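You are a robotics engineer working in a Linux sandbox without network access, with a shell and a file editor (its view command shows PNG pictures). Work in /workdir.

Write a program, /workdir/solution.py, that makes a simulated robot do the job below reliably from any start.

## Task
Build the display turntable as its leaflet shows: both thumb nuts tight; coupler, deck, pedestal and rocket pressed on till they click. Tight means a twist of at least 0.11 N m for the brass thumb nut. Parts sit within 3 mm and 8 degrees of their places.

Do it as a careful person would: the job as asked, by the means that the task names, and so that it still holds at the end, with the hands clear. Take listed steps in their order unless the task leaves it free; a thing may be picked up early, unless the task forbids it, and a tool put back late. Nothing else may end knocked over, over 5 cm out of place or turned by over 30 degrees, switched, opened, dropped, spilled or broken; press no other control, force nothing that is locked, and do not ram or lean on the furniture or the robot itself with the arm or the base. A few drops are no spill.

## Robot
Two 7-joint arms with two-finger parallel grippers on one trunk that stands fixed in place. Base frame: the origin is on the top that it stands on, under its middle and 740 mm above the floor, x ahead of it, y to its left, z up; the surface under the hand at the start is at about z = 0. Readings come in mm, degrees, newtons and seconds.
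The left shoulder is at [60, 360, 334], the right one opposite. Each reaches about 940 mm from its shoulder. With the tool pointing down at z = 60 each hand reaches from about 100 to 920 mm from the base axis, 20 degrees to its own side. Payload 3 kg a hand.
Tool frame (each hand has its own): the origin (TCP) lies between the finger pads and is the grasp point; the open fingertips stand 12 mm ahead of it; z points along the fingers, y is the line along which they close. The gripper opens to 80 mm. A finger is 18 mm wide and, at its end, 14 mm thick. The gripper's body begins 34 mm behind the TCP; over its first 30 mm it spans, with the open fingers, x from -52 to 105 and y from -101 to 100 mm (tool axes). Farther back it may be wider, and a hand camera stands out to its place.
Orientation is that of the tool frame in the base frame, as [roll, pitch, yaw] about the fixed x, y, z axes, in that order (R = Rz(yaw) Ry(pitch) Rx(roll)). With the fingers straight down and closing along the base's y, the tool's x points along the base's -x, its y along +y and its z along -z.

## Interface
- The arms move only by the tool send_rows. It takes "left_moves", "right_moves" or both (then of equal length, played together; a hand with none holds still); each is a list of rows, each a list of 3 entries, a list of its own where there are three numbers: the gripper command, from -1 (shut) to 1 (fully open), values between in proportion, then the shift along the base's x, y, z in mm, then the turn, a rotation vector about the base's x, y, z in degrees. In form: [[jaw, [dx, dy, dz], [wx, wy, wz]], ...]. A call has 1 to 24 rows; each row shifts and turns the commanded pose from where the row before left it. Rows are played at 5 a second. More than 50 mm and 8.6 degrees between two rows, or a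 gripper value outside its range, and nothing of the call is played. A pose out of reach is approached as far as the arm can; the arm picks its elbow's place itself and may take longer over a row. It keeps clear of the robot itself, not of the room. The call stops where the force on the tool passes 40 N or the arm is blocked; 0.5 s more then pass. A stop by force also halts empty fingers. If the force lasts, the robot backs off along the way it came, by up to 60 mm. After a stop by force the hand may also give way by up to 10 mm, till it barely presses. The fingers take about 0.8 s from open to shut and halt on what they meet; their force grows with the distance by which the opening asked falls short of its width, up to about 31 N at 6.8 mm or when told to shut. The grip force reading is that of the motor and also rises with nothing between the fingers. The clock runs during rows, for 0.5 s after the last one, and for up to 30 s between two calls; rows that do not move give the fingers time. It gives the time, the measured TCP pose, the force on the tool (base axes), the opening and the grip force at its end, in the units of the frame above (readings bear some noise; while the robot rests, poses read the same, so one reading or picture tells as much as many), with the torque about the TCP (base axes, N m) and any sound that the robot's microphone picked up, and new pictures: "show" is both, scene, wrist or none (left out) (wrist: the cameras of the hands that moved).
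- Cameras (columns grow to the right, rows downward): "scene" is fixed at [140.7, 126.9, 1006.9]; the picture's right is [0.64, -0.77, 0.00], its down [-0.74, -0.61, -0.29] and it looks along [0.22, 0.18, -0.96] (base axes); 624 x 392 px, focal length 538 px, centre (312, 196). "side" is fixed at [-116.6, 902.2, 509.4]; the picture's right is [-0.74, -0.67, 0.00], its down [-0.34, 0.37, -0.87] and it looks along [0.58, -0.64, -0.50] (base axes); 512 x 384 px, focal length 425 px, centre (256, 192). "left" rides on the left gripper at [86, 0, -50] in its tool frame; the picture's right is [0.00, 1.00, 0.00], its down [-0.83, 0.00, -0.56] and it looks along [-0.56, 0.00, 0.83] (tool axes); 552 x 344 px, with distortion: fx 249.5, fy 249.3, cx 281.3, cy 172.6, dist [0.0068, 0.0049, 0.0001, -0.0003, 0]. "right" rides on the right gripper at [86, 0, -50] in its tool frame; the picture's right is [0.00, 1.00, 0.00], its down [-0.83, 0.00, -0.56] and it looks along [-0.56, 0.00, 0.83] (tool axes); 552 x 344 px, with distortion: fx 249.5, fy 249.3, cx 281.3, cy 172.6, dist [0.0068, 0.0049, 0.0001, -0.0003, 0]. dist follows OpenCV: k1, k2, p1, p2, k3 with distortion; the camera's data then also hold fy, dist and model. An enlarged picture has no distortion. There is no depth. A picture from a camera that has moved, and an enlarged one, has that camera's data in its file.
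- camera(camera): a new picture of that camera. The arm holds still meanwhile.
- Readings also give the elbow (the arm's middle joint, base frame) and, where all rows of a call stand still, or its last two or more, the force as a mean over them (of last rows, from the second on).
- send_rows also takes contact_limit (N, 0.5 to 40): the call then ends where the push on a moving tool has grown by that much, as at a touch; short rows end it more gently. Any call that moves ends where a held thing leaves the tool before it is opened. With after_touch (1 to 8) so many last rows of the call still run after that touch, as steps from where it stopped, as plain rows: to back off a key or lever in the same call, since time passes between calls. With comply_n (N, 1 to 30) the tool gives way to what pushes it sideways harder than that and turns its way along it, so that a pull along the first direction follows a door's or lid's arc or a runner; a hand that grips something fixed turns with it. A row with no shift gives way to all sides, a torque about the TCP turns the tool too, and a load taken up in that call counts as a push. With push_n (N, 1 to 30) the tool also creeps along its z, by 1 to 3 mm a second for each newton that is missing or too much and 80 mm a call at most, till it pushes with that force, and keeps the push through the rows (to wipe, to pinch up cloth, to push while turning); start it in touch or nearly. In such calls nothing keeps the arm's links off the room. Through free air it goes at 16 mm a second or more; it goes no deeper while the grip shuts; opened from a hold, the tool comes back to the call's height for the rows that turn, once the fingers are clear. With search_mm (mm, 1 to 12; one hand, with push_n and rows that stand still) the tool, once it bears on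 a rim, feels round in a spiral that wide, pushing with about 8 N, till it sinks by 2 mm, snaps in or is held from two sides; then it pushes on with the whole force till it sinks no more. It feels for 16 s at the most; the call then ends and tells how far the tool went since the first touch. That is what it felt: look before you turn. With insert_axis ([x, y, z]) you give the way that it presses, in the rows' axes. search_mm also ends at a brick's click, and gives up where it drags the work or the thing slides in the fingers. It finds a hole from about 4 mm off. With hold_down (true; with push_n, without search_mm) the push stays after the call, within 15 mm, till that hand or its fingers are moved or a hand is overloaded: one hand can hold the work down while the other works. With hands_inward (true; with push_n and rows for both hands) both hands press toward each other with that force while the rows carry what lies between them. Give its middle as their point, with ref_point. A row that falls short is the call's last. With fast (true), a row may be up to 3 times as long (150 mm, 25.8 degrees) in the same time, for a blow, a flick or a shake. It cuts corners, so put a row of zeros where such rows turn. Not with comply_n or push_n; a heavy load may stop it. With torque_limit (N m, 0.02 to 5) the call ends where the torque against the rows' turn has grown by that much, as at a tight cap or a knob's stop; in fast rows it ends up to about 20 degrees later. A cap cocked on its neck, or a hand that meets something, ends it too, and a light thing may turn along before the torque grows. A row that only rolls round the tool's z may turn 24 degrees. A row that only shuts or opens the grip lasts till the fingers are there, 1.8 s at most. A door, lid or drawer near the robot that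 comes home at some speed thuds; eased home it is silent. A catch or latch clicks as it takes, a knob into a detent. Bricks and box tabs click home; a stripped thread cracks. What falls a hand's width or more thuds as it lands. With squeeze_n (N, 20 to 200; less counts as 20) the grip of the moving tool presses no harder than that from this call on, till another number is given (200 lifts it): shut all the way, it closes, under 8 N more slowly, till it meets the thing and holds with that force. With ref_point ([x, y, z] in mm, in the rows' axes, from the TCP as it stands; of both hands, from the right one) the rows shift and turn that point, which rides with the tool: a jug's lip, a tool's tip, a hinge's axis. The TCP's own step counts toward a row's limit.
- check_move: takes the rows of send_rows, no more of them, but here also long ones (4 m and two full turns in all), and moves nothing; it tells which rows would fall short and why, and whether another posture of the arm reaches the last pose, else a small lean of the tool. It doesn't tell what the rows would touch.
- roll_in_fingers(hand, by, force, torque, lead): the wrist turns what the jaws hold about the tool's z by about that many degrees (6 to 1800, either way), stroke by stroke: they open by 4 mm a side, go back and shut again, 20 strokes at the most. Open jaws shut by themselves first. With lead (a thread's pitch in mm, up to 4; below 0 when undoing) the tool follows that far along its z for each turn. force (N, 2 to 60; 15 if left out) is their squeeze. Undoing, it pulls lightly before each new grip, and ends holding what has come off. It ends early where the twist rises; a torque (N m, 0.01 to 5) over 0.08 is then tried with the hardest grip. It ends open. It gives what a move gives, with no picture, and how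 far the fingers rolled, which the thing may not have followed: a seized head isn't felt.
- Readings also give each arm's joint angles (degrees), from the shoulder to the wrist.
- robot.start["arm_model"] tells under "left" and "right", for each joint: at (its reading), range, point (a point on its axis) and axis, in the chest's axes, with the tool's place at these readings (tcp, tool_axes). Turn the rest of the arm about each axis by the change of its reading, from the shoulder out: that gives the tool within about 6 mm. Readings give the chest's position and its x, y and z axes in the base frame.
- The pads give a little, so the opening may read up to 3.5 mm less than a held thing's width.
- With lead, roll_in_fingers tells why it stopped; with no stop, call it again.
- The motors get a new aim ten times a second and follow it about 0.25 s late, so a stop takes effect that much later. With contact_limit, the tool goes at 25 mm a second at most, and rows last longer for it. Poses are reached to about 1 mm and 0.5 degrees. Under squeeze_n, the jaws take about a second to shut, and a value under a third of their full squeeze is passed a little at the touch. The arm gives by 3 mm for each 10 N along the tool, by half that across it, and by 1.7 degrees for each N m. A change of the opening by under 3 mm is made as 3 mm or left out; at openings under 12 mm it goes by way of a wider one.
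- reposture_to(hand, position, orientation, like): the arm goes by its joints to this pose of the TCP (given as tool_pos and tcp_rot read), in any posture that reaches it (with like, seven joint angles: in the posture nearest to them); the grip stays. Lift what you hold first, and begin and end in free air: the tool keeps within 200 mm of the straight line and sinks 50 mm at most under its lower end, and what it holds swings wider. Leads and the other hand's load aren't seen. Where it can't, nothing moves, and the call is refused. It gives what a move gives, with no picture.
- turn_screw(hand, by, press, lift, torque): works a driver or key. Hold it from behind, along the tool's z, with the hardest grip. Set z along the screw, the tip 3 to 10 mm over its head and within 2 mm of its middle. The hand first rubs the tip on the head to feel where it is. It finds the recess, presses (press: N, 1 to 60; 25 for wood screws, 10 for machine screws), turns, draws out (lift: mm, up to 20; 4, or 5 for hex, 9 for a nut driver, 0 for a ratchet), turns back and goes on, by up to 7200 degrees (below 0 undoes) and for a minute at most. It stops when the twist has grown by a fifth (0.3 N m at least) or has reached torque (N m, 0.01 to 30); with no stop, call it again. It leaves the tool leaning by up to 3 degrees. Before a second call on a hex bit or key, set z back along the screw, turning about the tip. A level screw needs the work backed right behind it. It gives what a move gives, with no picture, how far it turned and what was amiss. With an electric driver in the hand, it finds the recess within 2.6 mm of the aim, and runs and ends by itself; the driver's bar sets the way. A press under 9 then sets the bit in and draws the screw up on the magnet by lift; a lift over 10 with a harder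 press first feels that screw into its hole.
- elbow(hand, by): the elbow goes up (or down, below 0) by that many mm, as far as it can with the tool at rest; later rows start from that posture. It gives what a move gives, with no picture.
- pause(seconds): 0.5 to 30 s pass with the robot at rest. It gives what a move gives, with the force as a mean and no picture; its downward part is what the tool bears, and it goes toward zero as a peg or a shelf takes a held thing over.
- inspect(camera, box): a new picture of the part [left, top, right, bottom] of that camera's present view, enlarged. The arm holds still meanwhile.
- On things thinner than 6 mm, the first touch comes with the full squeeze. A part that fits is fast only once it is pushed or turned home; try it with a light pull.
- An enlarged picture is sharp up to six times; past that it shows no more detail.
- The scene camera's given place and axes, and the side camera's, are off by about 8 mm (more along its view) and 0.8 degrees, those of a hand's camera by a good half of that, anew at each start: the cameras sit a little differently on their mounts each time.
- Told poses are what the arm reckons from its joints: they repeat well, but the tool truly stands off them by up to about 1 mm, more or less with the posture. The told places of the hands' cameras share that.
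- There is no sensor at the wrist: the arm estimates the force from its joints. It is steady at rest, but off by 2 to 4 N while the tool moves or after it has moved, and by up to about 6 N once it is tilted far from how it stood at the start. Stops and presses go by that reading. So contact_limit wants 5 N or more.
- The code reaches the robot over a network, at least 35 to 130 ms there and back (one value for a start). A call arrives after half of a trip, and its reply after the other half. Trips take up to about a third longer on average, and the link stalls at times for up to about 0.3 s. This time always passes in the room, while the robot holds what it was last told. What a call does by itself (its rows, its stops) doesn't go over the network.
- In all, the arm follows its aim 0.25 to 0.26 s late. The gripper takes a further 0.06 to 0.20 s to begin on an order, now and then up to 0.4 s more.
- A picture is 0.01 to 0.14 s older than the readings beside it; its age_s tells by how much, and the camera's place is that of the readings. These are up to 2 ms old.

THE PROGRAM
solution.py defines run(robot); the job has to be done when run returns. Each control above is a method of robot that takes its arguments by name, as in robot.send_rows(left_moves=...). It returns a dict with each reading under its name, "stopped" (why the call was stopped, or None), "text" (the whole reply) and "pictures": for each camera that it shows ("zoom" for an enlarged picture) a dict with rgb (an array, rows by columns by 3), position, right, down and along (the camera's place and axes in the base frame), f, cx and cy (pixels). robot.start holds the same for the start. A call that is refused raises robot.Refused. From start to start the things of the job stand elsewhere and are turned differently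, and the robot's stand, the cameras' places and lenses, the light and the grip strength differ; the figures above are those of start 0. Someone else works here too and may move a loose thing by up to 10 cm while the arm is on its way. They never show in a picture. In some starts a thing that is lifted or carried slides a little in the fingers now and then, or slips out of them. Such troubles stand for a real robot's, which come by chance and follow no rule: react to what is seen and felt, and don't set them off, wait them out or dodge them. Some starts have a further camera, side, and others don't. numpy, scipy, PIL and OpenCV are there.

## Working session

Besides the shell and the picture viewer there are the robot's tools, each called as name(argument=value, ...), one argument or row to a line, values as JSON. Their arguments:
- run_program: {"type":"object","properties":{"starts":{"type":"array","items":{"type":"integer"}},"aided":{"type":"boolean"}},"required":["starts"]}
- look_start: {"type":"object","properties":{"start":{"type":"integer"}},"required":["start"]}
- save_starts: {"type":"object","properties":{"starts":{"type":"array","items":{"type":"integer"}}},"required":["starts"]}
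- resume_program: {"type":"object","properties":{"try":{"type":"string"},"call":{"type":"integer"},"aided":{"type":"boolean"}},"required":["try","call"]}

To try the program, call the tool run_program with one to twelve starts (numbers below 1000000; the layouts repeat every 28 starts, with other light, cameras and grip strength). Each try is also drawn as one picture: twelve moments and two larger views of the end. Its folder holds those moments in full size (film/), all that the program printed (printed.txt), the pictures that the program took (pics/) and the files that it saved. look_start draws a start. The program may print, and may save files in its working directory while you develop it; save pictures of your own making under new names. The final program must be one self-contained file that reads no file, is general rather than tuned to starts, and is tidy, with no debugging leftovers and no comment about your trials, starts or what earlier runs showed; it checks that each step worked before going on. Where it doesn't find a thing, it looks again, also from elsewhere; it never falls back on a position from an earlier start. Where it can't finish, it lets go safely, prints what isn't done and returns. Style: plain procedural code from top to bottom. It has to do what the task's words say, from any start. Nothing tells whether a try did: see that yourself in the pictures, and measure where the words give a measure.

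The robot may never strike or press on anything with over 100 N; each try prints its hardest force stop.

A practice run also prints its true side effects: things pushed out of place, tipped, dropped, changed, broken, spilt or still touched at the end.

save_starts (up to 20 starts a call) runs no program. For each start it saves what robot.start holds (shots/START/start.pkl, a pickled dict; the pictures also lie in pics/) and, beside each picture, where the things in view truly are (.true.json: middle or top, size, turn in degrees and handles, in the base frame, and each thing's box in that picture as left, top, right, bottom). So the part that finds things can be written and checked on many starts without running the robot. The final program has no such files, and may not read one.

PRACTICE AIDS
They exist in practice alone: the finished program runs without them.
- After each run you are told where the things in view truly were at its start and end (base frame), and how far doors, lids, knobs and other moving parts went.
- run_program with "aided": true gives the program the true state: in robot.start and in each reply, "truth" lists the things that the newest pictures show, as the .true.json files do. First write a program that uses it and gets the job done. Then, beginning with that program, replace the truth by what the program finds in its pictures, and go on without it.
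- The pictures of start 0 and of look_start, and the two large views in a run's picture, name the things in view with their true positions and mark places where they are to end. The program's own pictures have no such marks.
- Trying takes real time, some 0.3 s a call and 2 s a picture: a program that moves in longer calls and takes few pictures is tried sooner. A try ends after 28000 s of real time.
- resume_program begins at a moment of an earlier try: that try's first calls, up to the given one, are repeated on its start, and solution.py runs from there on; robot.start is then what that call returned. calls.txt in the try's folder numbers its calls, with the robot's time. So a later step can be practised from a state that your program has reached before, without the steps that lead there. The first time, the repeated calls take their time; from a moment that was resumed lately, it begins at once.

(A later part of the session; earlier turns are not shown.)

```bash
cd /workdir; cat src/d_parts.py src/e_search.py src/f_arm.py
```

```text
# ---------------------------------------------------------------- what is known about the things

def grip(width, heights, closing=None, at=(0, 0), mounts=True):
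    """A place for the middle of the pads. `closing` is the way across flat faces; a round grip has none."""
    return SimpleNamespace(width=width, heights=heights, closing=closing, at=at, mounts=mounts)


def end_grips(length):
    return [grip(length, (length / 2,), (0, 0, side), mounts=False) for side in (1, -1)]


def kind(colour, symmetry, rests=(), tops=(), grips=(), depth=0, clicks=False, most_slant=50, easy_slant=20):
    """What a kind of thing looks like and how it is handled.

    symmetry: how many turns round its axis look alike (0: all). rests: (tilt, roll) of its ways to lie.
    tops: (half length, half width, height) of what a part could fall on. depth: how far it slides onto its seat.
    most_slant: how far the fingers may lean from its axis while it is mounted; up to easy_slant no regrasp is worth it.
    """
    return SimpleNamespace(colour=colour, symmetry=symmetry, rests=[(0, 0), *rests], tops=tops, grips=grips, depth=depth,
                           clicks=clicks, most_slant=most_slant, easy_slant=easy_slant)


KINDS = {
    "plinth": kind("white", 4, tops=[(90, 90, TOP)]),
    "leaflet": kind("white", 1),
    "rack": kind("black", 2, tops=[(60, 13, 7.8)]),
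    "spacer": kind("blue", 0, [(90, 0)], depth=30, grips=[grip(12.4, (15.5, 17.5, 19.5)), *end_grips(19.5)]),
    "motor": kind("teal", 1, depth=10.5, grips=[
        grip(26.4, (11.5, 14, 17), (0, 1, 0), (30, 0)), grip(26.4, (11.5, 14, 17, 20), (0, -1, 0), (30, 0), mounts=False),
        grip(6.6, (35, 37.5, 40), at=(-14, 0), mounts=False)]),
    "nut": kind("brass", 0, [(90, 0), (180, 0)], depth=4, most_slant=3, grips=[grip(18, (12.5, 14, 15.5, 17, 7.5)), *end_grips(12.7)]),
    "post": kind("black", 2, [(90, 0), (90, 90)], depth=8.3, grips=[
        *(grip(20, (15.5, 18, 21), (side, 0, 0)) for side in (1, -1)), *(grip(14, (16, 21, 26), (0, side, 0)) for side in (1, -1))]),
    "coupler": kind("black", 4, depth=8, clicks=True, grips=[grip(9.8, (23, 25, 27, 28.5))]),
    "deck": kind("card", 0, tops=[(70, 70, 4)], depth=11.8, clicks=True, grips=[grip(30, (13.5, 16, 18.5))]),
    "pedestal": kind("black", 0, [(90, 0)], depth=15, clicks=True, grips=[grip(43.8, (11.5, 14, 17)), grip(8, (40, 43), mounts=False)]),
    "rocket": kind("red", 4, [(102, 0), (95, 45)], depth=11, clicks=True, most_slant=62, easy_slant=62, grips=[grip(25, (46, 50, 54.5))]),
}
NUT_LOOSE, NUT_TIGHT, THREAD_PITCH, NUT_OPENING, NUT_TORQUE = 52.1, 47.9, 0.7, 24, 0.16
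FREE_TURN = 2040  # so far a nut spins down its thread before it can touch the motor's ear


def leaflet_steps():
    """Each part with its seat on the plinth, in the leaflet's order. The nuts are tried again once both are tight."""
    def steps(name, seats, turns=False, free_turn=0, again=False):
        return [SimpleNamespace(name=name, seat=seat, turns=turns, free_turn=free_turn, again=again) for seat in seats]

    def on_studs(height):
        return [frame((*stud, height)) for stud in STUDS]

    return (steps("spacer", on_studs(TOP)) + steps("motor", [frame((14, 0, 28))]) + steps("nut", on_studs(NUT_LOOSE))
            + steps("nut", on_studs(NUT_TIGHT), True, FREE_TURN) + steps("nut", on_studs(NUT_TIGHT), True, again=True)
            + steps("post", [spin(45 + 90 * k) @ frame((68, 0, 26.8), (0, 0, 90)) for k in range(4)])
            + steps("coupler", [frame((0, 0, 55))]) + steps("deck", [frame((0, 0, 68.7))])
            + steps("pedestal", [frame((0, 0, 72.5))]) + steps("rocket", [frame((0, 0, 102.4))]))


# ---------------------------------------------------------------- finding things by colour and outline

WOOD = np.array([170.0, 150.0, 112.0])
# Each colour as (log red/green, log blue/green, log brightness), less that of the wooden top: mean and spread.
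COLOURS = {
    "wood": ((0, 0, -0.1), (0.025, 0.04, 0.35)), "card": ((0.08, -0.08, -0.1), (0.02, 0.03, 0.25)),
    "brass": ((0.1, -0.45, -0.25), (0.07, 0.14, 0.45)), "black": ((-0.1, 0.21, -0.8), (0.05, 0.08, 0.33)),
    "white": ((-0.125, 0.23, 0.42), (0.035, 0.05, 0.25)), "teal": ((-0.25, 0.23, 0.05), (0.07, 0.06, 0.35)),
    "blue": ((-0.35, 0.68, -0.6), (0.16, 0.18, 0.4)), "red": ((0.7, 0.15, -0.7), (0.28, 0.14, 0.45)),
    "steel": ((-0.12, 0.23, -0.05), (0.06, 0.08, 0.14)),
}
CELL = 4
GROUND = np.stack(np.meshgrid(np.arange(0, 760, CELL), np.arange(-600, 920, CELL), 0.0, indexing="ij"), -1)[:, :, 0]


def white_balance(views):
    """The gains for red, green and blue that give the wooden top in these views its usual colour."""
    spots, samples = box(np.arange(130, 470, 5), np.arange(-200, 480, 5), [0]), []
    for view in views:
        pixels = np.int32(project(view, spots))
        samples.append(view.image[tuple(pixels[((pixels >= 0) & (pixels < view.size)).all(1)].T[::-1])])
    samples = np.vstack(samples) + 1
    tints = np.log(samples / samples[:, [1]])
    woody = np.ones(len(samples), bool)
    for limit in (0.15, 0.1, 0.07, 0.07):
        woody = norm(tints - np.median(tints[woody], axis=0), axis=1) < limit
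    return np.float32(WOOD / np.median(samples[woody], axis=0))


def on_level(view, pixel, height):
    """The point at this height that the pixel shows."""
    ray = view.camera[:3, :3] @ np.r_[(pixel - view.centre) / view.f, 1]
    return view.camera[:3, 3] + ray * (height - view.camera[2, 3]) / min(ray[2], -0.1)


def pixels_per_mm(view):
    return view.f / norm(on_level(view, view.size / 2, 0) - view.camera[:3, 3])


def read_colours(view):
    """Give the view, for each colour, a map of how surely each pixel has it."""
    logs = np.log((view.image + 6) / (WOOD + 6))
    tint, brightness = logs[..., [0, 2]] - logs[..., [1]], logs[..., 1]
    is_wood = np.float32(norm(tint, axis=2) < 0.11)
    level = cv2.GaussianBlur(brightness * is_wood, (0, 0), 25) / (cv2.GaussianBlur(is_wood, (0, 0), 25) + 0.01)
    features = np.dstack([tint, brightness - level])
    odds = {name: (1 + (((features - mean) / spread) ** 2).sum(2) / 6) ** -4.5 / np.prod(spread)
            for name, (mean, spread) in COLOURS.items()}
    total = sum(odds.values())
    view.colours = {name: np.float32(value / total) for name, value in odds.items()}
    for name in ("blue", "brass"):  # a long patch of these colours is a lead of another kit
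        _, labels, patches, _ = cv2.connectedComponentsWithStats(np.uint8(view.colours[name] > 0.3))
        view.colours[name][(patches[:, 2:4].max(1)[labels] > 75 * pixels_per_mm(view)) & (labels > 0)] = 0
    view.clear = np.ones(is_wood.shape, np.float32)
    for shape, pose in view.screens:
        block_out(view, shape, pose)


def block_out(view, shape, pose):
    """Leave out of the search what this shape covers in the view."""
    view.clear[cv2.dilate(painted(view, shape, pose, [None, *COLOURS], view.size), np.ones((5, 5))) > 0] = 0


def bare_wood(views, spots):
    """For a grid of spots on the top: how surely some view shows bare wood there, or -1 where none sees it."""
    return np.max([cv2.remap(np.where(view.clear > 0, view.colours["wood"], -1), np.float32(project(view, spots)), None,
                             cv2.INTER_NEAREST, borderValue=-1) for view in views], axis=0)


def find_leaflets(views, behind):
    """The leaning sheets farther off than `behind`: each hides a wide block of the top, with wood before and beside it."""
    wood = bare_wood(views, GROUND)
    deep, wide = 40 // CELL, 420 // CELL
    pattern = np.full((deep + 4, wide + 8), 3, np.float32)
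    pattern[:4], pattern[4:, 4:-4] = 1, -0.8
    score = cv2.matchTemplate(np.where(wood < 0, 0, 2 * wood - 1), pattern / abs(pattern).sum(), cv2.TM_CCORR)
    score[:int(behind / CELL)] = 0
    leaflets = []
    while score.max() > 0.45:
        row, column = np.unravel_index(score.argmax(), score.shape)
        score[:, max(0, column - wide):column + wide] = 0
        pose = frame(GROUND[row + 4, column + 4] + (94, 208, 0), (0, 0, -90))
        leaflets.append(thing_at("leaflet", fit(views, SHAPES["leaflet"], pose, np.array([3, 3, 0, 0, 0, 3]), 8)[0]))
    return leaflets


def thing_at(name, pose, sureness=1.0, shape=None):
    return SimpleNamespace(name=name, shape=shape or SHAPES[name], tops=KINDS[name].tops, pose=pose, sureness=sureness)


def middle_of(thing):
    return moved(thing.pose, thing.shape.middle)


def window(image, corner, size):
    return cv2.warpAffine(image, np.float32([[1, 0, -corner[0]], [0, 1, -corner[1]]]), tuple(map(int, size)), flags=cv2.INTER_NEAREST)


def match(view, shape, pose, colour, reach):
    """Slide the shape's coloured picture over the view. Gives the overlap (0 to 1) and the pose at the best place."""
    middle = moved(pose, shape.middle)
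    scale = view.f / max(moved(inv(view.camera), middle)[2], 40)
    rim, reach = int(max(2, (2.5 + 0.04 * shape.radius) * scale)), int(reach * scale) + 1
    pixels = np.clip(project(view, moved(pose, shape.corners)), -reach - 150, view.size + reach + 150)
    corner = np.int32(pixels.min(0)) - rim - 1
    size = np.int32(pixels.max(0)) + rim + 2 - corner
    names = sorted({name for name, _ in shape.solids if name})
    canvas = painted(view, shape, pose, names, size, corner)
    clear = window(view.clear, corner - reach, size + 2 * reach)

    def total(name, mask):
        share = clear * window(view.colours[name], corner - reach, size + 2 * reach) if name else clear
        return cv2.matchTemplate(share, np.float32(mask), cv2.TM_CCORR)

    seen = total(None, canvas > 0)
    around = (cv2.dilate(canvas, cv2.getStructuringElement(cv2.MORPH_ELLIPSE, (2 * rim + 1,) * 2)) > 0) & (canvas == 0)
    common = sum(total(name, canvas == k + 1) for k, name in enumerate(names))
    least = (0.9 if shape.radius < 70 else 0.6) * np.count_nonzero(canvas)
    overlap = common / (np.maximum(seen, least) + total(colour, around) + 1) * (seen > 0.8 * least)
    _, best, _, place = cv2.minMaxLoc(overlap)
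    return best, frame(on_level(view, project(view, middle) + place - reach, middle[2]) - middle) @ pose


def settled(shape, pose, floor):
    return raised(pose, floor - moved(pose, shape.corners)[:, 2].min())


def ways_to_lie(name):
    """The poses in which the thing can rest, with its middle over the origin."""
    shape, known = SHAPES[name], KINDS[name]
    poses = []
    for tilt, roll in known.rests:
        span = 360 if tilt % 180 else 360 / known.symmetry if known.symmetry else 1
        for yaw in np.arange(0, span, np.clip(600 / shape.radius, 8, 20)):
            poses.append(settled(shape, spin(yaw) @ frame(turn=(0, tilt, 0)) @ spin(roll) @ frame(-shape.middle), 0))
    return poses


def floor_at(view, pixel, things):
    """The height of what a loose part seen at this pixel would rest on."""
    heights = [0.0]
    for thing in things:
        for half_x, half_y, height in thing.tops:
            x, y, _ = abs(moved(inv(thing.pose), on_level(view, pixel, thing.pose[2, 3] + height + 8)))
            if x < half_x and y < half_y:
                heights.append(thing.pose[2, 3] + height)
    return max(heights)


def shrunk(view, scale):
    """The colour maps of the view at a smaller size."""
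    small = {name: cv2.resize(image, None, fx=scale, fy=scale, interpolation=cv2.INTER_AREA)
             for name, image in [*view.colours.items(), (None, view.clear)]}
    return SimpleNamespace(camera=view.camera, f=view.f * scale, centre=(view.centre + 0.5) * scale - 0.5,
                           size=np.array(small[None].shape[::-1]), clear=small[None], colours=small)


def guesses(view, name, shape, supports):
    """The thing in those poses in which it would explain a patch of its colour in this view."""
    colour, poses = KINDS[name].colour, ways_to_lie(name)
    view = shrunk(view, min(1, 20 / (shape.radius * pixels_per_mm(view))))
    radius = shape.radius * pixels_per_mm(view)
    blurred = cv2.GaussianBlur(view.colours[colour] * view.clear, (0, 0), 0.25 * radius)
    peaks = (blurred >= cv2.dilate(blurred, np.ones((int(1.4 * radius) | 1,) * 2))) & (blurred > 0.15)
    for pixel in np.argwhere(peaks)[np.argsort(-blurred[peaks])][:14, ::-1]:
        floor, tries = floor_at(view, pixel, supports) * UP, []
        for pose in poses:
            middle = moved(pose, shape.middle)
            pose = frame(on_level(view, pixel, (middle + floor)[2]) - middle) @ pose
            tries.append(match(view, shape, pose, colour, 0.8 * shape.radius))
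        tries.sort(key=lambda entry: -entry[0])
        for overlap, pose in tries[:3]:
            if overlap > max(0.3, 0.9 * tries[0][0]):
                for reach in (0.3, 0.1):
                    pose = match(view, shape, pose, colour, reach * shape.radius)[1]
                yield thing_at(name, pose, overlap, shape)


def judged(views, thing):
    """The thing, fitted anew to the views that show it, with how sure that is (0 to 1)."""
    shape, known, middle = thing.shape, KINDS[thing.name], middle_of(thing)
    views = [view for view in views if (abs(project(view, middle) - view.size / 2) < view.size / 2).all()] or views
    turn = 8 if known.symmetry or abs(thing.pose[2, 2]) < 0.99 else 0
    pose, share = fit(views, shape, thing.pose, np.array([3, 3, 0, 0, 0, turn]), 2 + 0.04 * shape.radius)
    overlaps = [match(view, shape, pose, known.colour, 1)[0] for view in views]
    wood = bare_wood(views, ring(shape.radius + 6, 0, middle)[None])
    standing = 1 if moved(pose, shape.corners)[:, 2].min() > 3 else min(1, 4 * np.mean(wood > 0.5))
    return changed(thing, pose=pose, share=share, sureness=standing * share * sum(overlaps) / max(1, np.count_nonzero(overlaps)))


def explained(view, thing, others):
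    """Whether the others already account for most of the coloured patch where the thing is seen."""
    own, *taken = (painted(view, each.shape, each.pose, [KINDS[thing.name].colour], view.size) for each in [thing, *others])
    taken = cv2.dilate(np.max([0 * own, *taken], axis=0), np.ones((3, 3)))
    return taken[own > 0].sum() >= 0.55 * own.sum()


def near_enough(view, thing):
    """Whether the view is fine enough there to tell one thing from another."""
    return norm(middle_of(thing) - view.camera[:3, 3]) / view.f < max(1.5, thing.shape.radius / 30)


def detect(views, shapes, known=()):
    """The things of these kinds (name: shape) that the views show besides the known ones, the surest first."""
    found = [(judged([view], guess), view) for name, shape in shapes.items() for view in views
             for guess in guesses(view, name, shape, known) if near_enough(view, guess) and not explained(view, guess, known)]
    things = []
    for thing, view in sorted(found, key=lambda entry: -entry[0].sureness):
        if thing.sureness > 0.2 and not explained(view, thing, [*known, *things]):
            things.append(judged(views, thing))
    return sorted([thing for thing in things if thing.sureness > 0.2], key=lambda thing: -thing.sureness)


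def in_sight(view, thing, others):
    """Whether the view would show nearly all of the thing."""
    points = moved(thing.pose, thing.shape.corners)
    clear = cv2.remap(view.clear, np.float32(project(view, points))[None], None, cv2.INTER_NEAREST)[0] > 0
    for other in others:
        if other is not thing and clear.mean() > 0.85:
            clear &= ~hidden(other.shape, moved(inv(other.pose), points + 0.5 * UP), moved(inv(other.pose), view.camera[:3, 3]))
    return clear.mean() > 0.85 and near_enough(view, thing)


# ---------------------------------------------------------------- the left arm: postures and the room round it

SHOULDER = np.array([60.0, 360.0, 334.0])
SIGNS = np.array([-1, 1, -1, 1, -1, 1, -1])
LIMITS = np.array([(-164, 164), (-99, 99), (-164, 164), (6, 174), (-164, 164), (-33, 179), (-209, 119)])
UPPER_ARM, FOREARM, ELBOW_OFFSET, WRIST_OFFSET, HAND_LENGTH = 316, 384, 82.5, 88, 207
HAND_BOXES = np.array([[(-26, -104, -60), (26, 104, -32)], [(-34, -104, -110), (34, 104, -60)], [(70, -18, -82), (108, 18, -38)],
                       [(-54, -18, -90), (-28, 18, -46)], [(30, -18, -110), (90, 18, -60)]])
HAND_CORNERS = np.vstack([box(*corners.T) for corners in np.r_[HAND_BOXES, finger_boxes(40)]])
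HAND_BALLS = np.array([(0, y, z, 28) for y in (-75, -25, 25, 75) for z in (-62, -88)]
                      + [(88, 0, -52, 17), (-40, 0, -68, 18), (0, 15, -8, 17), (0, -15, -8, 17)])
# What the arm keeps clear of: its own base, the trunk and the base of the right arm, as (x, y, z, radius).
FIXED_BALLS = np.array([(60, 360, 0, 106), (60, 360, 40, 106), (60, 360, 85, 100), (60, 360, 130, 100), (-20, 360, 44, 103),
                        (60, 360, 174, 85), (60, 360, 214, 85), (30, 0, 20, 62), (30, 0, 100, 62)]
                       + [(30, 0, z, 24) for z in range(160, 900, 40)] + [(60, -360, z, 110) for z in range(0, 700, 100)])
LOW_HOVER, HOVER, LOW_TRAVEL, TRAVEL = 45, 70, 105, 175
WIDE_OPEN, CRAMPED = 80, -6


def cheapest(options):
    return min((option for option in options if option and option.cost < np.inf), key=lambda option: option.cost, default=None)


def angle_round(axis, a, b):
    return np.degrees(np.arctan2((cross(a, b) * axis).sum(-1), (a * b).sum(-1)))


def links(joints):
    """For rows of joint angles: the seven joint axes, the elbow, the wrist and the tool's pose."""
    angles = np.radians(joints * SIGNS).T[..., None]
    axes = [np.array([0.0, 1.0, 0.0]), UP + np.zeros((len(joints), 3))]
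    for angle in angles[:6]:
        axes.append(axes[-2] * np.cos(angle) + cross(axes[-1], axes[-2]) * np.sin(angle))
    upper, hinge, fore, pitch, z = axes[3:]
    outward = cross(pitch, z)
    x = outward * np.cos(angles[6]) + cross(z, outward) * np.sin(angles[6])
    elbow = SHOULDER + UPPER_ARM * upper + ELBOW_OFFSET * cross(hinge, upper)
    wrist = elbow + FOREARM * fore - ELBOW_OFFSET * cross(hinge, fore)
    tool = np.tile(np.eye(4), (len(joints), 1, 1))
    tool[:, :3] = np.stack([x, cross(z, x), z, wrist + HAND_LENGTH * z - WRIST_OFFSET * outward], 2)
    return np.stack(axes[1:], 1), elbow, wrist, tool


def postures(pose):
    """Rows of joint angles that put the tool at this pose, a few for each angle of the last joint."""
    last, branch, side = np.array(np.meshgrid(np.arange(*LIMITS[6], 4), (1, -1), (1, -1))).reshape(3, -1, 1)
    x, y, z, at = pose[:3].T
    outward = np.cos(np.radians(last)) * x + np.sin(np.radians(last)) * y
    pitch, reach = cross(z, outward), at - HAND_LENGTH * z + WRIST_OFFSET * outward - SHOULDER
    a, b, c = np.hypot(UPPER_ARM, ELBOW_OFFSET), np.hypot(FOREARM, ELBOW_OFFSET), norm(reach, axis=1, keepdims=True)
    along, slant = reach / c, (reach / c * pitch).sum(1, keepdims=True)
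    with np.errstate(invalid="ignore", divide="ignore"):
        at_wrist = np.arccos((b * b + c * c - a * a) / (2 * b * c)) + np.arctan2(ELBOW_OFFSET, FOREARM)
        at_shoulder = np.arccos((a * a + c * c - b * b) / (2 * a * c)) + np.arctan2(ELBOW_OFFSET, UPPER_ARM)
        share, across = -slant / np.tan(at_wrist) / np.sqrt(1 - slant ** 2), unit(pitch - slant * along)
        across = share * across + branch * np.sqrt(1 - share ** 2) * cross(along, across)
        fore, upper = np.cos(at_wrist) * along + np.sin(at_wrist) * across, np.cos(at_shoulder) * along - np.sin(at_shoulder) * across
        hinge, swing = cross(along, across), side * unit(cross(UP, upper))
        joints = SIGNS * np.c_[angle_round(UP, np.array([0, 1, 0]), swing), angle_round(swing, UP, upper),
                               angle_round(upper, swing, hinge), angle_round(hinge, upper, fore), angle_round(fore, hinge, pitch),
                               angle_round(pitch, fore, z), -last]
        return joints[((joints > LIMITS[:, 0]) & (joints < LIMITS[:, 1])).all(1)]


def follow(joints, pose):
    """Where rows of joint angles end up when the tool moves on to a nearby pose, and whether each gets there smoothly."""
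    smooth = True
    for share in (1 / 4, 1 / 3, 1 / 2, 1, 1):
        axes, elbow, wrist, tool = links(joints)
        pivots = np.stack([SHOULDER + 0 * elbow] * 3 + [elbow, wrist, wrist, tool[:, :3, 3]], 1)
        slopes = np.concatenate([cross(axes, tool[:, None, :3, 3] - pivots), 200 * axes], 2) * SIGNS[:, None]
        error = np.c_[pose[:3, 3] - tool[:, :3, 3], 100 * cross(tool[:, :3, :3].transpose(0, 2, 1), pose[:3, :3].T).sum(1)]
        step = share * np.degrees(slopes @ np.linalg.solve(slopes.transpose(0, 2, 1) @ slopes + 20 * np.eye(6), error[..., None]))[..., 0]
        joints = joints + step
        smooth &= ((abs(step) < 10) & (joints > LIMITS[:, 0] + 1) & (joints < LIMITS[:, 1] - 1)).all(1)
    return joints, smooth & (norm(error, axis=1) < 3)


def balls(centres, radii):
    return np.dstack([np.stack(centres, 1), np.tile(radii, (len(centres[0]), 1))])


def arm_room(joints, around, travelling=False, carried=None):
    """For rows of joint angles: how far (mm, or degrees) the arm stays from its limits, from itself and from what is around.

    The robot wants more room when it is travelling by its joints. The hand counts against the things
    around only where `carried` gives the points of its load (which may be none).
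    """
    axes, elbow, wrist, tool = links(joints)
    _, swing, upper, hinge, fore, pitch, z = axes.transpose(1, 0, 2)
    flange = tool[:, :3, 3] - HAND_LENGTH * z
    shoulder = balls([SHOULDER + 35 * swing - 70 * UP] + [SHOULDER + d * swing for d in (-65, 0, 65)]
                     + [SHOULDER + d * upper for d in (70, 130, 190)], [77] * 7)
    lower_arm = balls([elbow + d * hinge for d in (-55, 55)] + [wrist - d * fore for d in (310, 260, 210)], [55] * 5)
    wrist = balls([wrist - d * fore - 80 * pitch for d in (160, 110, 60)] + [wrist + d * pitch for d in (-75, -30, 15)]
                  + [flange + d * z for d in (-35, 15, 65)], [30, 30, 30, 36, 36, 70, 36, 36, 36])
    hand = np.r_[HAND_BALLS, np.zeros((0, 4)) if carried is None else np.c_[carried, np.full(len(carried), 3)]]
    hand = balls((tool[:, :3, :3] @ hand[:, :3].T + tool[:, :3, 3:]).transpose(2, 0, 1), hand[:, 3])

    def gaps(a, b):
        distance = np.sqrt(sum((a[:, :, None, k] - b[:, None, :, k]) ** 2 for k in range(3)))
        return (distance - a[:, :, None, 3] - b[:, None, :, 3]).min((1, 2))

    def from_obstacles(a):
        return (np.minimum(around.tree.query(a[..., :3], distance_upper_bound=135)[0], a[..., 2]) - a[..., 3]).min(1) - 25

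    far = np.hstack([wrist, hand])
    return np.min([np.minimum(joints - LIMITS[:, 0], LIMITS[:, 1] - joints).min(1) * 2 - 6 - 6 * travelling,
                   gaps(far, shoulder) - 25 * travelling, gaps(np.hstack([lower_arm, far]), FIXED_BALLS[None]) - 7 * travelling,
                   from_obstacles(lower_arm) - 40, from_obstacles(wrist if carried is None else far),
                   abs(joints[:, None] - around.refused).max(2).min(1) - 20 * travelling], axis=0)


def hand_room(points, pose, opening, heights=(0,)):
    """How far the hand stays from these points, at this pose and at these heights above it."""
    boxes = np.r_[HAND_BOXES, finger_boxes(opening)]
    corners = moved(pose, HAND_CORNERS)
    points = points[((points > corners.min(0) - 12) & (points < corners.max(0) + (12, 12, 12 + max(heights)))).all(1)]
    points = np.vstack([points - height * UP for height in heights])
    points = moved(inv(pose), points[points[:, 2] > corners[:, 2].min() - 12])
    outside = np.maximum(boxes[:, None, 0] - points, points - boxes[:, None, 1])
    return norm(np.maximum(outside, 0), axis=2).min(initial=12)


def lowest_of_hand(pose):
    return moved(pose, HAND_CORNERS)[:, 2].min()


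def posture_cost(joints, room, around):
    return (0.15 * abs(joints[:, 2]) + 0.03 * abs(joints - around.joints).sum(1) + np.maximum(0, 15 - room)
            + 4 * np.maximum(0, 3 - room) + np.where(room > CRAMPED, 0, np.inf))


def walk(joints, room, poses, around):
    """Follow these tool poses from rows of joint angles; yields each pose with the rows there and their least room so far."""
    for pose in poses:
        joints, room, alive = joints.copy(), room.copy(), room > CRAMPED
        if alive.any():
            joints[alive], reached = follow(joints[alive], pose)
            room[alive] = np.where(reached, np.minimum(room[alive], arm_room(joints[alive], around)), -np.inf)
        yield pose, joints, room


def way_down(pose, around, turns=(), least=LOW_HOVER):
    """The best way to come down on this tool pose and to turn there: the posture to start from, the place to hover, the cost."""
    joints = postures(pose)
    room = np.where(abs(joints[:, 2]) < 120, arm_room(joints, around), -np.inf) if len(joints) else np.zeros(0)
    joints, room, options = joints[room > CRAMPED], room[room > CRAMPED], []
    if not len(joints):
        return None
    for _, _, room in walk(joints, room, [pose @ spin(turn) for turn in turns], around):
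        pass
    least, most = max(least, LOW_TRAVEL - pose[2, 3]), max(least, TRAVEL - pose[2, 3])
    *_, (low, joints, room) = walk(joints, room, [raised(pose, share * least) for share in (0.5, 1)], around)
    outward = unit((pose[:3, 3] - SHOULDER) * (1 - UP))
    for detour, step in ((0, (most - least) / 3 * UP), (12, 35 * outward + 20 * UP)):
        if room.max() > CRAMPED and not any(option.cost < 50 for option in options):
            for entry, start, left in walk(joints, room, [frame(k * step) @ low for k in range(4)], around):
                cost = posture_cost(start, np.minimum(left, arm_room(start, around, travelling=True)), around)
                cost += detour + 0.15 * max(0, TRAVEL - entry[2, 3])
                if detour and hand_room(around.points, entry, WIDE_OPEN) < 10:
                    break
                hover = raised(pose, min(HOVER, (low if detour else entry)[2, 3] - pose[2, 3]))
                options.append(SimpleNamespace(cost=cost.min(), joints=start[cost.argmin()], pose=pose, hover=hover))
    return cheapest(options)


def between(start, goal):
    return np.linspace(start, goal, int(abs(goal - start).max() / 4) + 2)


def route(goal, around, carried):
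    """Postures to go through, joint by joint, so that the arm and its load stay clear."""
    def room(joints):
        return arm_room(np.array(joints), around, True, carried).min()

    start, chance = around.joints, np.random.default_rng(len(around.refused))
    least = min(0, room([start, goal])) - 2
    detours = [[]] + [[np.clip(start + (goal - start) * chance.uniform(0.1, 0.9) + chance.normal(0, spread, 7) * (1, 1, 0.5, 1, 1, 1, 1),
                               LIMITS[:, 0] + 8, LIMITS[:, 1] - 8)] for spread in np.linspace(5, 45, 400)]
    for detour in detours:
        stops = [start, *detour, goal]
        if room(stops) > least and all(room(between(a, b)) > least for a, b in zip(stops, stops[1:])):
            return [joints for a, b in zip(stops, stops[1:]) for joints in legs(a, b)]
    raise RuntimeError("there is no clear way for the arm")


def legs(start, goal):
    """Cut a joint move into pieces over which the tool goes nearly straight."""
    path = links(between(start, goal))[3][:, :3, 3]
    off_line = norm(cross(path - path[0], unit(path[-1] - path[0])), axis=1).max()
    if max(off_line, norm(path - path[0], axis=1).max() - norm(path[-1] - path[0])) < 130 and path[:, 2].min() > path[[0, -1], 2].min() - 30:
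        return [goal]
    return legs(start, (start + goal) / 2) + legs((start + goal) / 2, goal)
```

```bash
cd /workdir; cat src/g_planning.py src/h_motion.py
```

```text
# ---------------------------------------------------------------- choosing grasps and places

PAD = 3.5
# How the open fingers stand round a grip: their gap, how far they stay short of it, and how far aside. All but the first are for
# tight places; from aside, one finger shoves the part to the middle.
STANCES = [SimpleNamespace(gap=gap, short=short, aside=aside)
           for gap, short, aside in ((9, 0, 0), (5, 0, 0), (6, 4, 0), (6, 7, 0), (6, 0, 12), (6, 0, -12), (6, 0, 23), (6, 0, -23))]
RISE = (0, 10, 20, 32, 45, 58, HOVER)


def joints_now(cell):
    return np.array(cell.now["left_joint angles"], float)


def surroundings(cell, without=None):
    """Everything that stands on the top, as points. For the arm's checks they are thinned out, and tall things get a wide berth."""
    points = np.vstack([-999 * UP] + [moved(thing.pose, thing.shape.skin) for thing in cell.things if thing is not without])
    coarse = np.vstack([points] + [points[points[:, 2] > 120] + shift for shift in box((-25,), (-30, 30), (20,))])
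    return SimpleNamespace(points=points, tree=cKDTree(np.unique((coarse / 14).round(), axis=0) * 14), known={},
                           joints=joints_now(cell), refused=np.array(cell.refused))


def failures_at(cell, pose):
    return sum(distance < 12 and angle < 12 for distance, angle in (apart(pose, other) for other in cell.failed))


def approach(cell, around, pose, opening):
    """How to bring the hand down on this pose with the fingers so far open, or None."""
    key = (pose * [20, 20, 20, 2] + 0.001).round().astype(int).tobytes(), opening
    if key not in around.known:
        room = hand_room(around.points, pose, opening, RISE)
        way = around.known[key] = way_down(pose, around) if room > 1.5 else None
        if way:
            way.cost += max(0, 12 - room) + 4 * max(0, 4 - room) + 80 * failures_at(cell, pose)
    return around.known[key]


def slant_of(hold):
    """How far the fingers lean from the axis of a part that they hold; `hold` is the part's pose in the tool frame."""
    return 180 - lean_of(hold)


def grasp_groups(thing, stance):
    """The ways to take the thing, the most natural first: (cost, grip, hold, tool poses that differ only in yaw)."""
    lean, axis, groups = lean_of(thing.pose), thing.pose[:3, 2], []
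    for number, place in enumerate(KINDS[thing.name].grips):
        place = changed(place, opening=place.width + stance.gap + 2 * abs(stance.aside), release=place.width + 7, aside=stance.aside)
        if place.closing:
            ways = [[thing.pose[:3, :3] @ place.closing]]
        elif abs(axis[2]) > 0.99:
            ways = [[(thing.pose @ spin(turn))[:3, 1] for turn in range(0, 360, 15 if stance is STANCES[0] else 9)]]
        else:
            ways = [[cross(UP, axis)], [cross(axis, UP)]]
        lifts = (0, 2, 4) if 45 < lean < 135 else (0,)
        for each, (rank, height), lift, pitch in product(ways, enumerate(place.heights), lifts, range(-45, 61, 5)):
            if abs(unit(each[0])[2]) < 0.15 and place.opening <= WIDE_OPEN and (abs(pitch) >= 30 or not stance.short):
                cost = abs(pitch) + 4 * rank + 2 * lift + (0 if place.mounts else 5) + number
                groups.append((cost, place, moved(thing.pose, (*place.at, height)) + lift * UP, pitch, each))
    own = moved(thing.pose, thing.shape.skin)
    for cost, place, middle, pitch, ways in sorted(groups, key=lambda group: group[0]):
        in_hand = frame((stance.short * np.sign(pitch), 0, 0), (0, 180 + pitch, 0)) @ frame((0, 0, -PAD))
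        poses = [frame(middle, (0, 0, np.degrees(np.arctan2(-x, y)))) @ in_hand for x, y, _ in ways]
        hold = inv(poses[0]) @ thing.pose
        # The pads' grooves would twist a round part that leans only a little from them.
        grooved = not place.closing and 3 < min(slant_of(hold), 180 - slant_of(hold)) < 28
        if not grooved and lowest_of_hand(poses[0]) > 1.8:
            poses = [pose @ frame((0, stance.aside, 0)) for pose in poses if hand_room(own, pose, place.width + 2.5) > 0.6]
            if poses:
                yield cost, place, hold, poses


def hold_at(pose, place, thing):
    """The thing's pose in the tool frame once the fingers have shut on it from this tool pose."""
    return frame((0, place.aside, 0)) @ inv(pose) @ thing.pose


def plan_mount(cell, around, name, seat, hold, opening):
    """How to bring a part that is held so onto its seat, turned in whichever way suits the arm."""
    seats = [seat @ spin(turn) for turn in np.arange(0, 360, 360 / (KINDS[name].symmetry or 24))]
    ways = [(approach(cell, around, cell.plinth.pose @ seat @ inv(hold), opening), seat) for seat in seats]
    return cheapest(changed(way, seat=seat) for way, seat in ways if way)


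def plan_direct(cell, thing, seat, stance=STANCES[0]):
    """The best grasp from which the thing can go straight onto its seat."""
    around, best = surroundings(cell, thing), None
    for cost, place, hold, poses in grasp_groups(thing, stance):
        if best and 2 * cost + 25 > best.cost:
            break
        for pose in poses if place.mounts and slant_of(hold) <= KINDS[thing.name].most_slant else ():
            way = approach(cell, around, pose, place.opening)
            onward = way and plan_mount(cell, around, thing.name, seat, hold_at(pose, place, thing), place.release)
            if onward:
                best = cheapest([best, changed(way, cost=2 * cost + way.cost + onward.cost, grip=place, slant=slant_of(hold), direct=True)])
    return best


def set_down_pose(thing, hold):
    """A tool pose over the origin that stands the held thing up, or else lays it on its side, or else puts it back as it lay."""
    upright, tool = np.degrees(np.arctan2(hold[0, 2], -hold[2, 2])), thing.pose @ inv(hold)
    rests = [] if thing.name == "rocket" or abs(hold[1, 2]) > 0.3 else [0, 90] if lean_of(thing.pose) > 135 else [0]
    ideals = [(upright - np.copysign(rest, upright), rest) for rest in rests]
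    options = [(ideal - np.copysign(left, ideal), rest, 2 * (left + rest)) for ideal, rest in ideals for left in np.arange(0, 21, 2.5)]
    for pitch, rest, cost in options + [(np.degrees(np.arctan2(tool[2, 0], -tool[2, 2])), lean_of(thing.pose), 250 * (thing.name != "rocket"))]:
        pose = pointing_down((0, 0, 0), 0, pitch)
        corners, middle = moved(pose @ hold, thing.shape.corners), moved(pose @ hold, thing.shape.middle)
        pose = frame((-middle[0], -middle[1], -corners[:, 2].min())) @ pose
        if -46 < pitch < 62 and lowest_of_hand(pose) > 1.5:
            return SimpleNamespace(pose=pose, rest=rest, cost=cost, radius=norm((corners - middle)[:, :2], axis=1).max())
    return None


def free_spots(cell, around, near, radius):
    """Places on the bare top, well within the arm's reach, with room for a thing of this radius."""
    taken = cv2.medianBlur(cell.wood, 5) < 0.4
    rows, columns = np.int32(np.round((around.points[:, :2] - GROUND[0, 0, :2]) / CELL)).T
    taken[np.clip(rows, 0, taken.shape[0] - 1), np.clip(columns, 0, taken.shape[1] - 1)] = True
    room = cv2.distanceTransform(np.uint8(~taken), cv2.DIST_L2, 5) * CELL - radius
    reach = norm(GROUND[..., :2] - SHOULDER[:2], axis=2)
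    cost = 0.06 * norm(GROUND - near, axis=2) - np.minimum(room, 50) + 0.5 * np.maximum(0, 320 - reach)
    cost[(room < 10) | (reach < 220) | (reach > 660) | (GROUND[..., 0] < 130)] = np.inf
    for _ in range(8):
        if cost.min() < np.inf:
            spot = GROUND.reshape(-1, 3)[cost.argmin()]
            cost[norm(GROUND - spot, axis=2) < 45] = np.inf
            yield spot


def plan_set_down(cell, thing, hold, opening, seat):
    """Where and how to put the held thing down so that it can be taken again for its seat."""
    around, stand, options = surroundings(cell, thing), set_down_pose(thing, hold), []
    others = [other for other in cell.things if other is not thing]
    for spot in free_spots(cell, around, middle_of(thing), stand.radius) if stand else ():
        ways = filter(None, (approach(cell, around, frame(spot, (0, 0, yaw)) @ stand.pose, opening) for yaw in range(0, 360, 24)))
        for way in sorted(ways, key=lambda way: way.cost)[:15 if stand.rest > 45 else 3 if KINDS[thing.name].symmetry else 1]:
            pose = way.pose @ hold
            if stand.rest < 10:
                pose = settled(thing.shape, frame(pose[:3, 3], (0, 0, np.degrees(np.arctan2(pose[1, 0], pose[0, 0])))), 0)
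            onward = plan_direct(changed(cell, things=others), thing_at(thing.name, pose), seat)
            options.append(changed(way, result=pose, radius=stand.radius, onward=onward))
            if onward or stand.rest > 45 and thing.name != "rocket":
                return options[-1]
    return options[0] if options else None


def plan_shift(cell, thing, stance):
    """The best grasp for putting the thing down anew."""
    around, best = surroundings(cell, thing), None
    for cost, place, hold, poses in grasp_groups(thing, stance):
        if best and cost + 10 > best.cost:
            break
        stand = set_down_pose(thing, hold)
        for way in filter(None, (approach(cell, around, pose, place.opening) for pose in poses)) if stand else ():
            best = cheapest([best, changed(way, cost=cost + stand.cost + way.cost, grip=place, direct=False)])
    return best


def plan_grasp(cell, thing, seat):
    """The grasp to take next: one for the seat if there is a good one, else one for putting the thing down anew."""
    direct = plan_direct(cell, thing, seat)
    if direct and direct.slant <= KINDS[thing.name].easy_slant:
        return direct
    best = None
    for rank, stance in enumerate(STANCES):
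        if not best or best.cost > 130 + 10 * rank:
            shift = plan_shift(cell, thing, stance)
            best = cheapest([best, shift and changed(shift, cost=shift.cost + 10 * rank)])
    if best and direct:
        down = plan_set_down(cell, thing, hold_at(best.pose, best.grip, thing), best.grip.release, seat)
        return best if down and down.onward and down.onward.slant < direct.slant - 8 else direct
    return best or direct


def plan_strokes(cell, nut):
    """The widest sweep of the wrist over the nut at this pose, and the way down to where each stroke starts."""
    around = surroundings(cell)
    at = nut[:3, 3] + (KINDS["nut"].grips[0].heights[0] + PAD) * UP
    yaws = np.arange(0, 360, 12)
    rooms = np.array([hand_room(around.points, pointing_down(at, yaw), 27) for yaw in yaws])
    best = None
    for sweep, (k, yaw) in product((120, 96, 72, 48, 24), enumerate(yaws)):
        room, pose = rooms[np.arange(k - sweep // 12, k + 1)].min(), pointing_down(at, yaw)
        cost = 6000 / sweep + 80 * failures_at(cell, pose)
        if room > 1.5 and not (best and cost + 10 > best.cost):
            way = way_down(pose, around, range(24, sweep + 1, 24))
            best = cheapest([best, way and changed(way, cost=cost + way.cost + 8 * max(0, 5 - room), sweep=sweep)])
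    return best


# ---------------------------------------------------------------- moving

STILL = (0, 0, 0)
PARKING_PLACE = (400, -500, 425)


def call(cell, control, **arguments):
    """Use one of the robot's controls, keep what it reads and hears, and notice a part that has got away."""
    try:
        reply = getattr(cell.robot, control)(**arguments)
    except cell.robot.Refused as refusal:
        raise RuntimeError(f"{control} was refused: {refusal}") from refusal
    cell.now.update(reply)
    cell.heard += reply["text"].partition("heard:")[2].partition("\n")[0]
    cell.at_rest = control in ("pause", "inspect")
    log_call(cell, control, arguments, reply)  #dbg
    if cell.held and ("left the tool" in reply["text"] or cell.now["left_opening"] < cell.held.grip.width - 4.5):
        name, cell.held, cell.stale, cell.aim = cell.held.name, None, True, tool_now(cell)
        raise RuntimeError(f"the {name} has slipped out of the fingers")
    return reply


def tool_now(cell, hand="left"):
    turn = Rotation.from_euler("xyz", cell.now[hand + "_tcp_rot"], degrees=True)
    return frame(cell.now[hand + "_tool_pos"], turn.as_rotvec(degrees=True))


def row(opening, shift=STILL, turn=STILL):
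    return [float(np.clip(opening / 40 - 1, -1, 1)), [float(v) for v in shift], [float(v) for v in turn]]


def play(cell, rows, **options):
    """Play these rows with the left hand; tells whether it was not stopped."""
    return not any(call(cell, "send_rows", left_moves=rows[k:k + 24], **options)["stopped"] for k in range(0, len(rows), 24))


def set_jaws(cell, opening):
    cell.opening = opening
    if abs(opening - cell.now["left_opening"]) > 1:
        play(cell, [row(opening)])


def move(cell, pose, step=30, touch=None):
    """Go straight to the pose; with `touch`, stop at a push of so many newtons. Tells whether the hand got there."""
    shift, turn = pose[:3, 3] - cell.aim[:3, 3], turn_of(pose @ inv(cell.aim))
    if norm(shift) < 0.01 and norm(turn) < 0.01:
        return True
    count = int(max(norm(shift) / step, norm(turn) / 7)) + 1
    played = play(cell, [row(cell.opening, shift / count, turn / count)] * count, **({"contact_limit": touch} if touch else {}))
    distance, angle = apart(tool_now(cell), pose)
    arrived = played and distance < 3 and angle < 2.5
    cell.aim = pose if arrived else tool_now(cell)
    log("   off aim", vec(tool_now(cell) @ inv(frame(pose[:3, 3]) @ frame(turn=turn_of(pose))))[3:], tool_now(cell)[:3, 3] - pose[:3, 3], arrived)  #dbg
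    return arrived


def push(cell, force, **options):
    """Bear straight down with this force."""
    play(cell, [row(cell.opening)] * 4, push_n=force, insert_axis=[0, 0, -1], **options)
    cell.aim = tool_now(cell)


def load_points(cell):
    """A few points of what the hand holds, in the tool frame."""
    if not cell.held:
        return np.zeros((0, 3))
    corners = cell.held.shape.corners
    return moved(cell.held.hold, corners[::max(1, len(corners) // 24)])


def swing(cell, joints, halvings=4):
    """One move by the joints. With a load the robot refuses moves that tilt it on the way, so these are cut in halves."""
    pose = links(joints[None])[3][0]
    orientation = Rotation.from_matrix(pose[:3, :3]).as_euler("xyz", degrees=True)
    try:
        call(cell, "reposture_to", hand="left", position=pose[:3, 3].tolist(), orientation=orientation.tolist(), like=joints.tolist())
    except RuntimeError as trouble:
        cell.aim = cell.entry = cell.hover = tool_now(cell)
        if not isinstance(trouble.__cause__, cell.robot.Refused):
            raise
        log("refused", joints_now(cell).round(), joints.round(), halvings, trouble)  #dbg
        if not (halvings and cell.held):
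            cell.refused.append(joints)
            raise
        swing(cell, (joints_now(cell) + joints) / 2, halvings - 1)
        return swing(cell, joints, halvings - 1)
    distance, angle = apart(tool_now(cell), pose)
    cell.aim = cell.entry = cell.hover = pose if distance < 3 else tool_now(cell)
    if distance > 20 or angle > 10:
        raise RuntimeError("the arm has stopped short")


def travel(cell, goal):
    """Take the arm through free air to this posture."""
    for joints in route(goal, surroundings(cell), load_points(cell)):
        swing(cell, joints)


def hover_over(cell, way):
    cell.goal = way.pose
    travel(cell, way.joints)
    cell.hover = way.hover
    if not move(cell, way.hover):
        raise RuntimeError("the hand can't get over its goal")


def lift(cell):
    """Go straight up, slowly at first, to the height at which the hand hovered."""
    for height, step in ((min(cell.aim[2, 3] + 16, cell.hover[2, 3]), 6), (cell.hover[2, 3], 20)):
        if height > cell.aim[2, 3] + 2:
            move(cell, raised(cell.aim, height - cell.aim[2, 3]), step)


def leave(cell):
    """Go up and out the way the hand came."""
    lift(cell)
    move(cell, cell.entry, step=20)


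def park_right_hand(cell):
    """Take the right hand, which is not needed, up and out of the way."""
    shift = PARKING_PLACE - tool_now(cell, "right")[:3, 3] - 90 * UP
    count = int(norm(shift) / 40) + 1
    call(cell, "send_rows", right_moves=[row(WIDE_OPEN, 30 * UP)] * 3)
    call(cell, "send_rows", right_moves=[row(WIDE_OPEN, shift / count)] * count)
```

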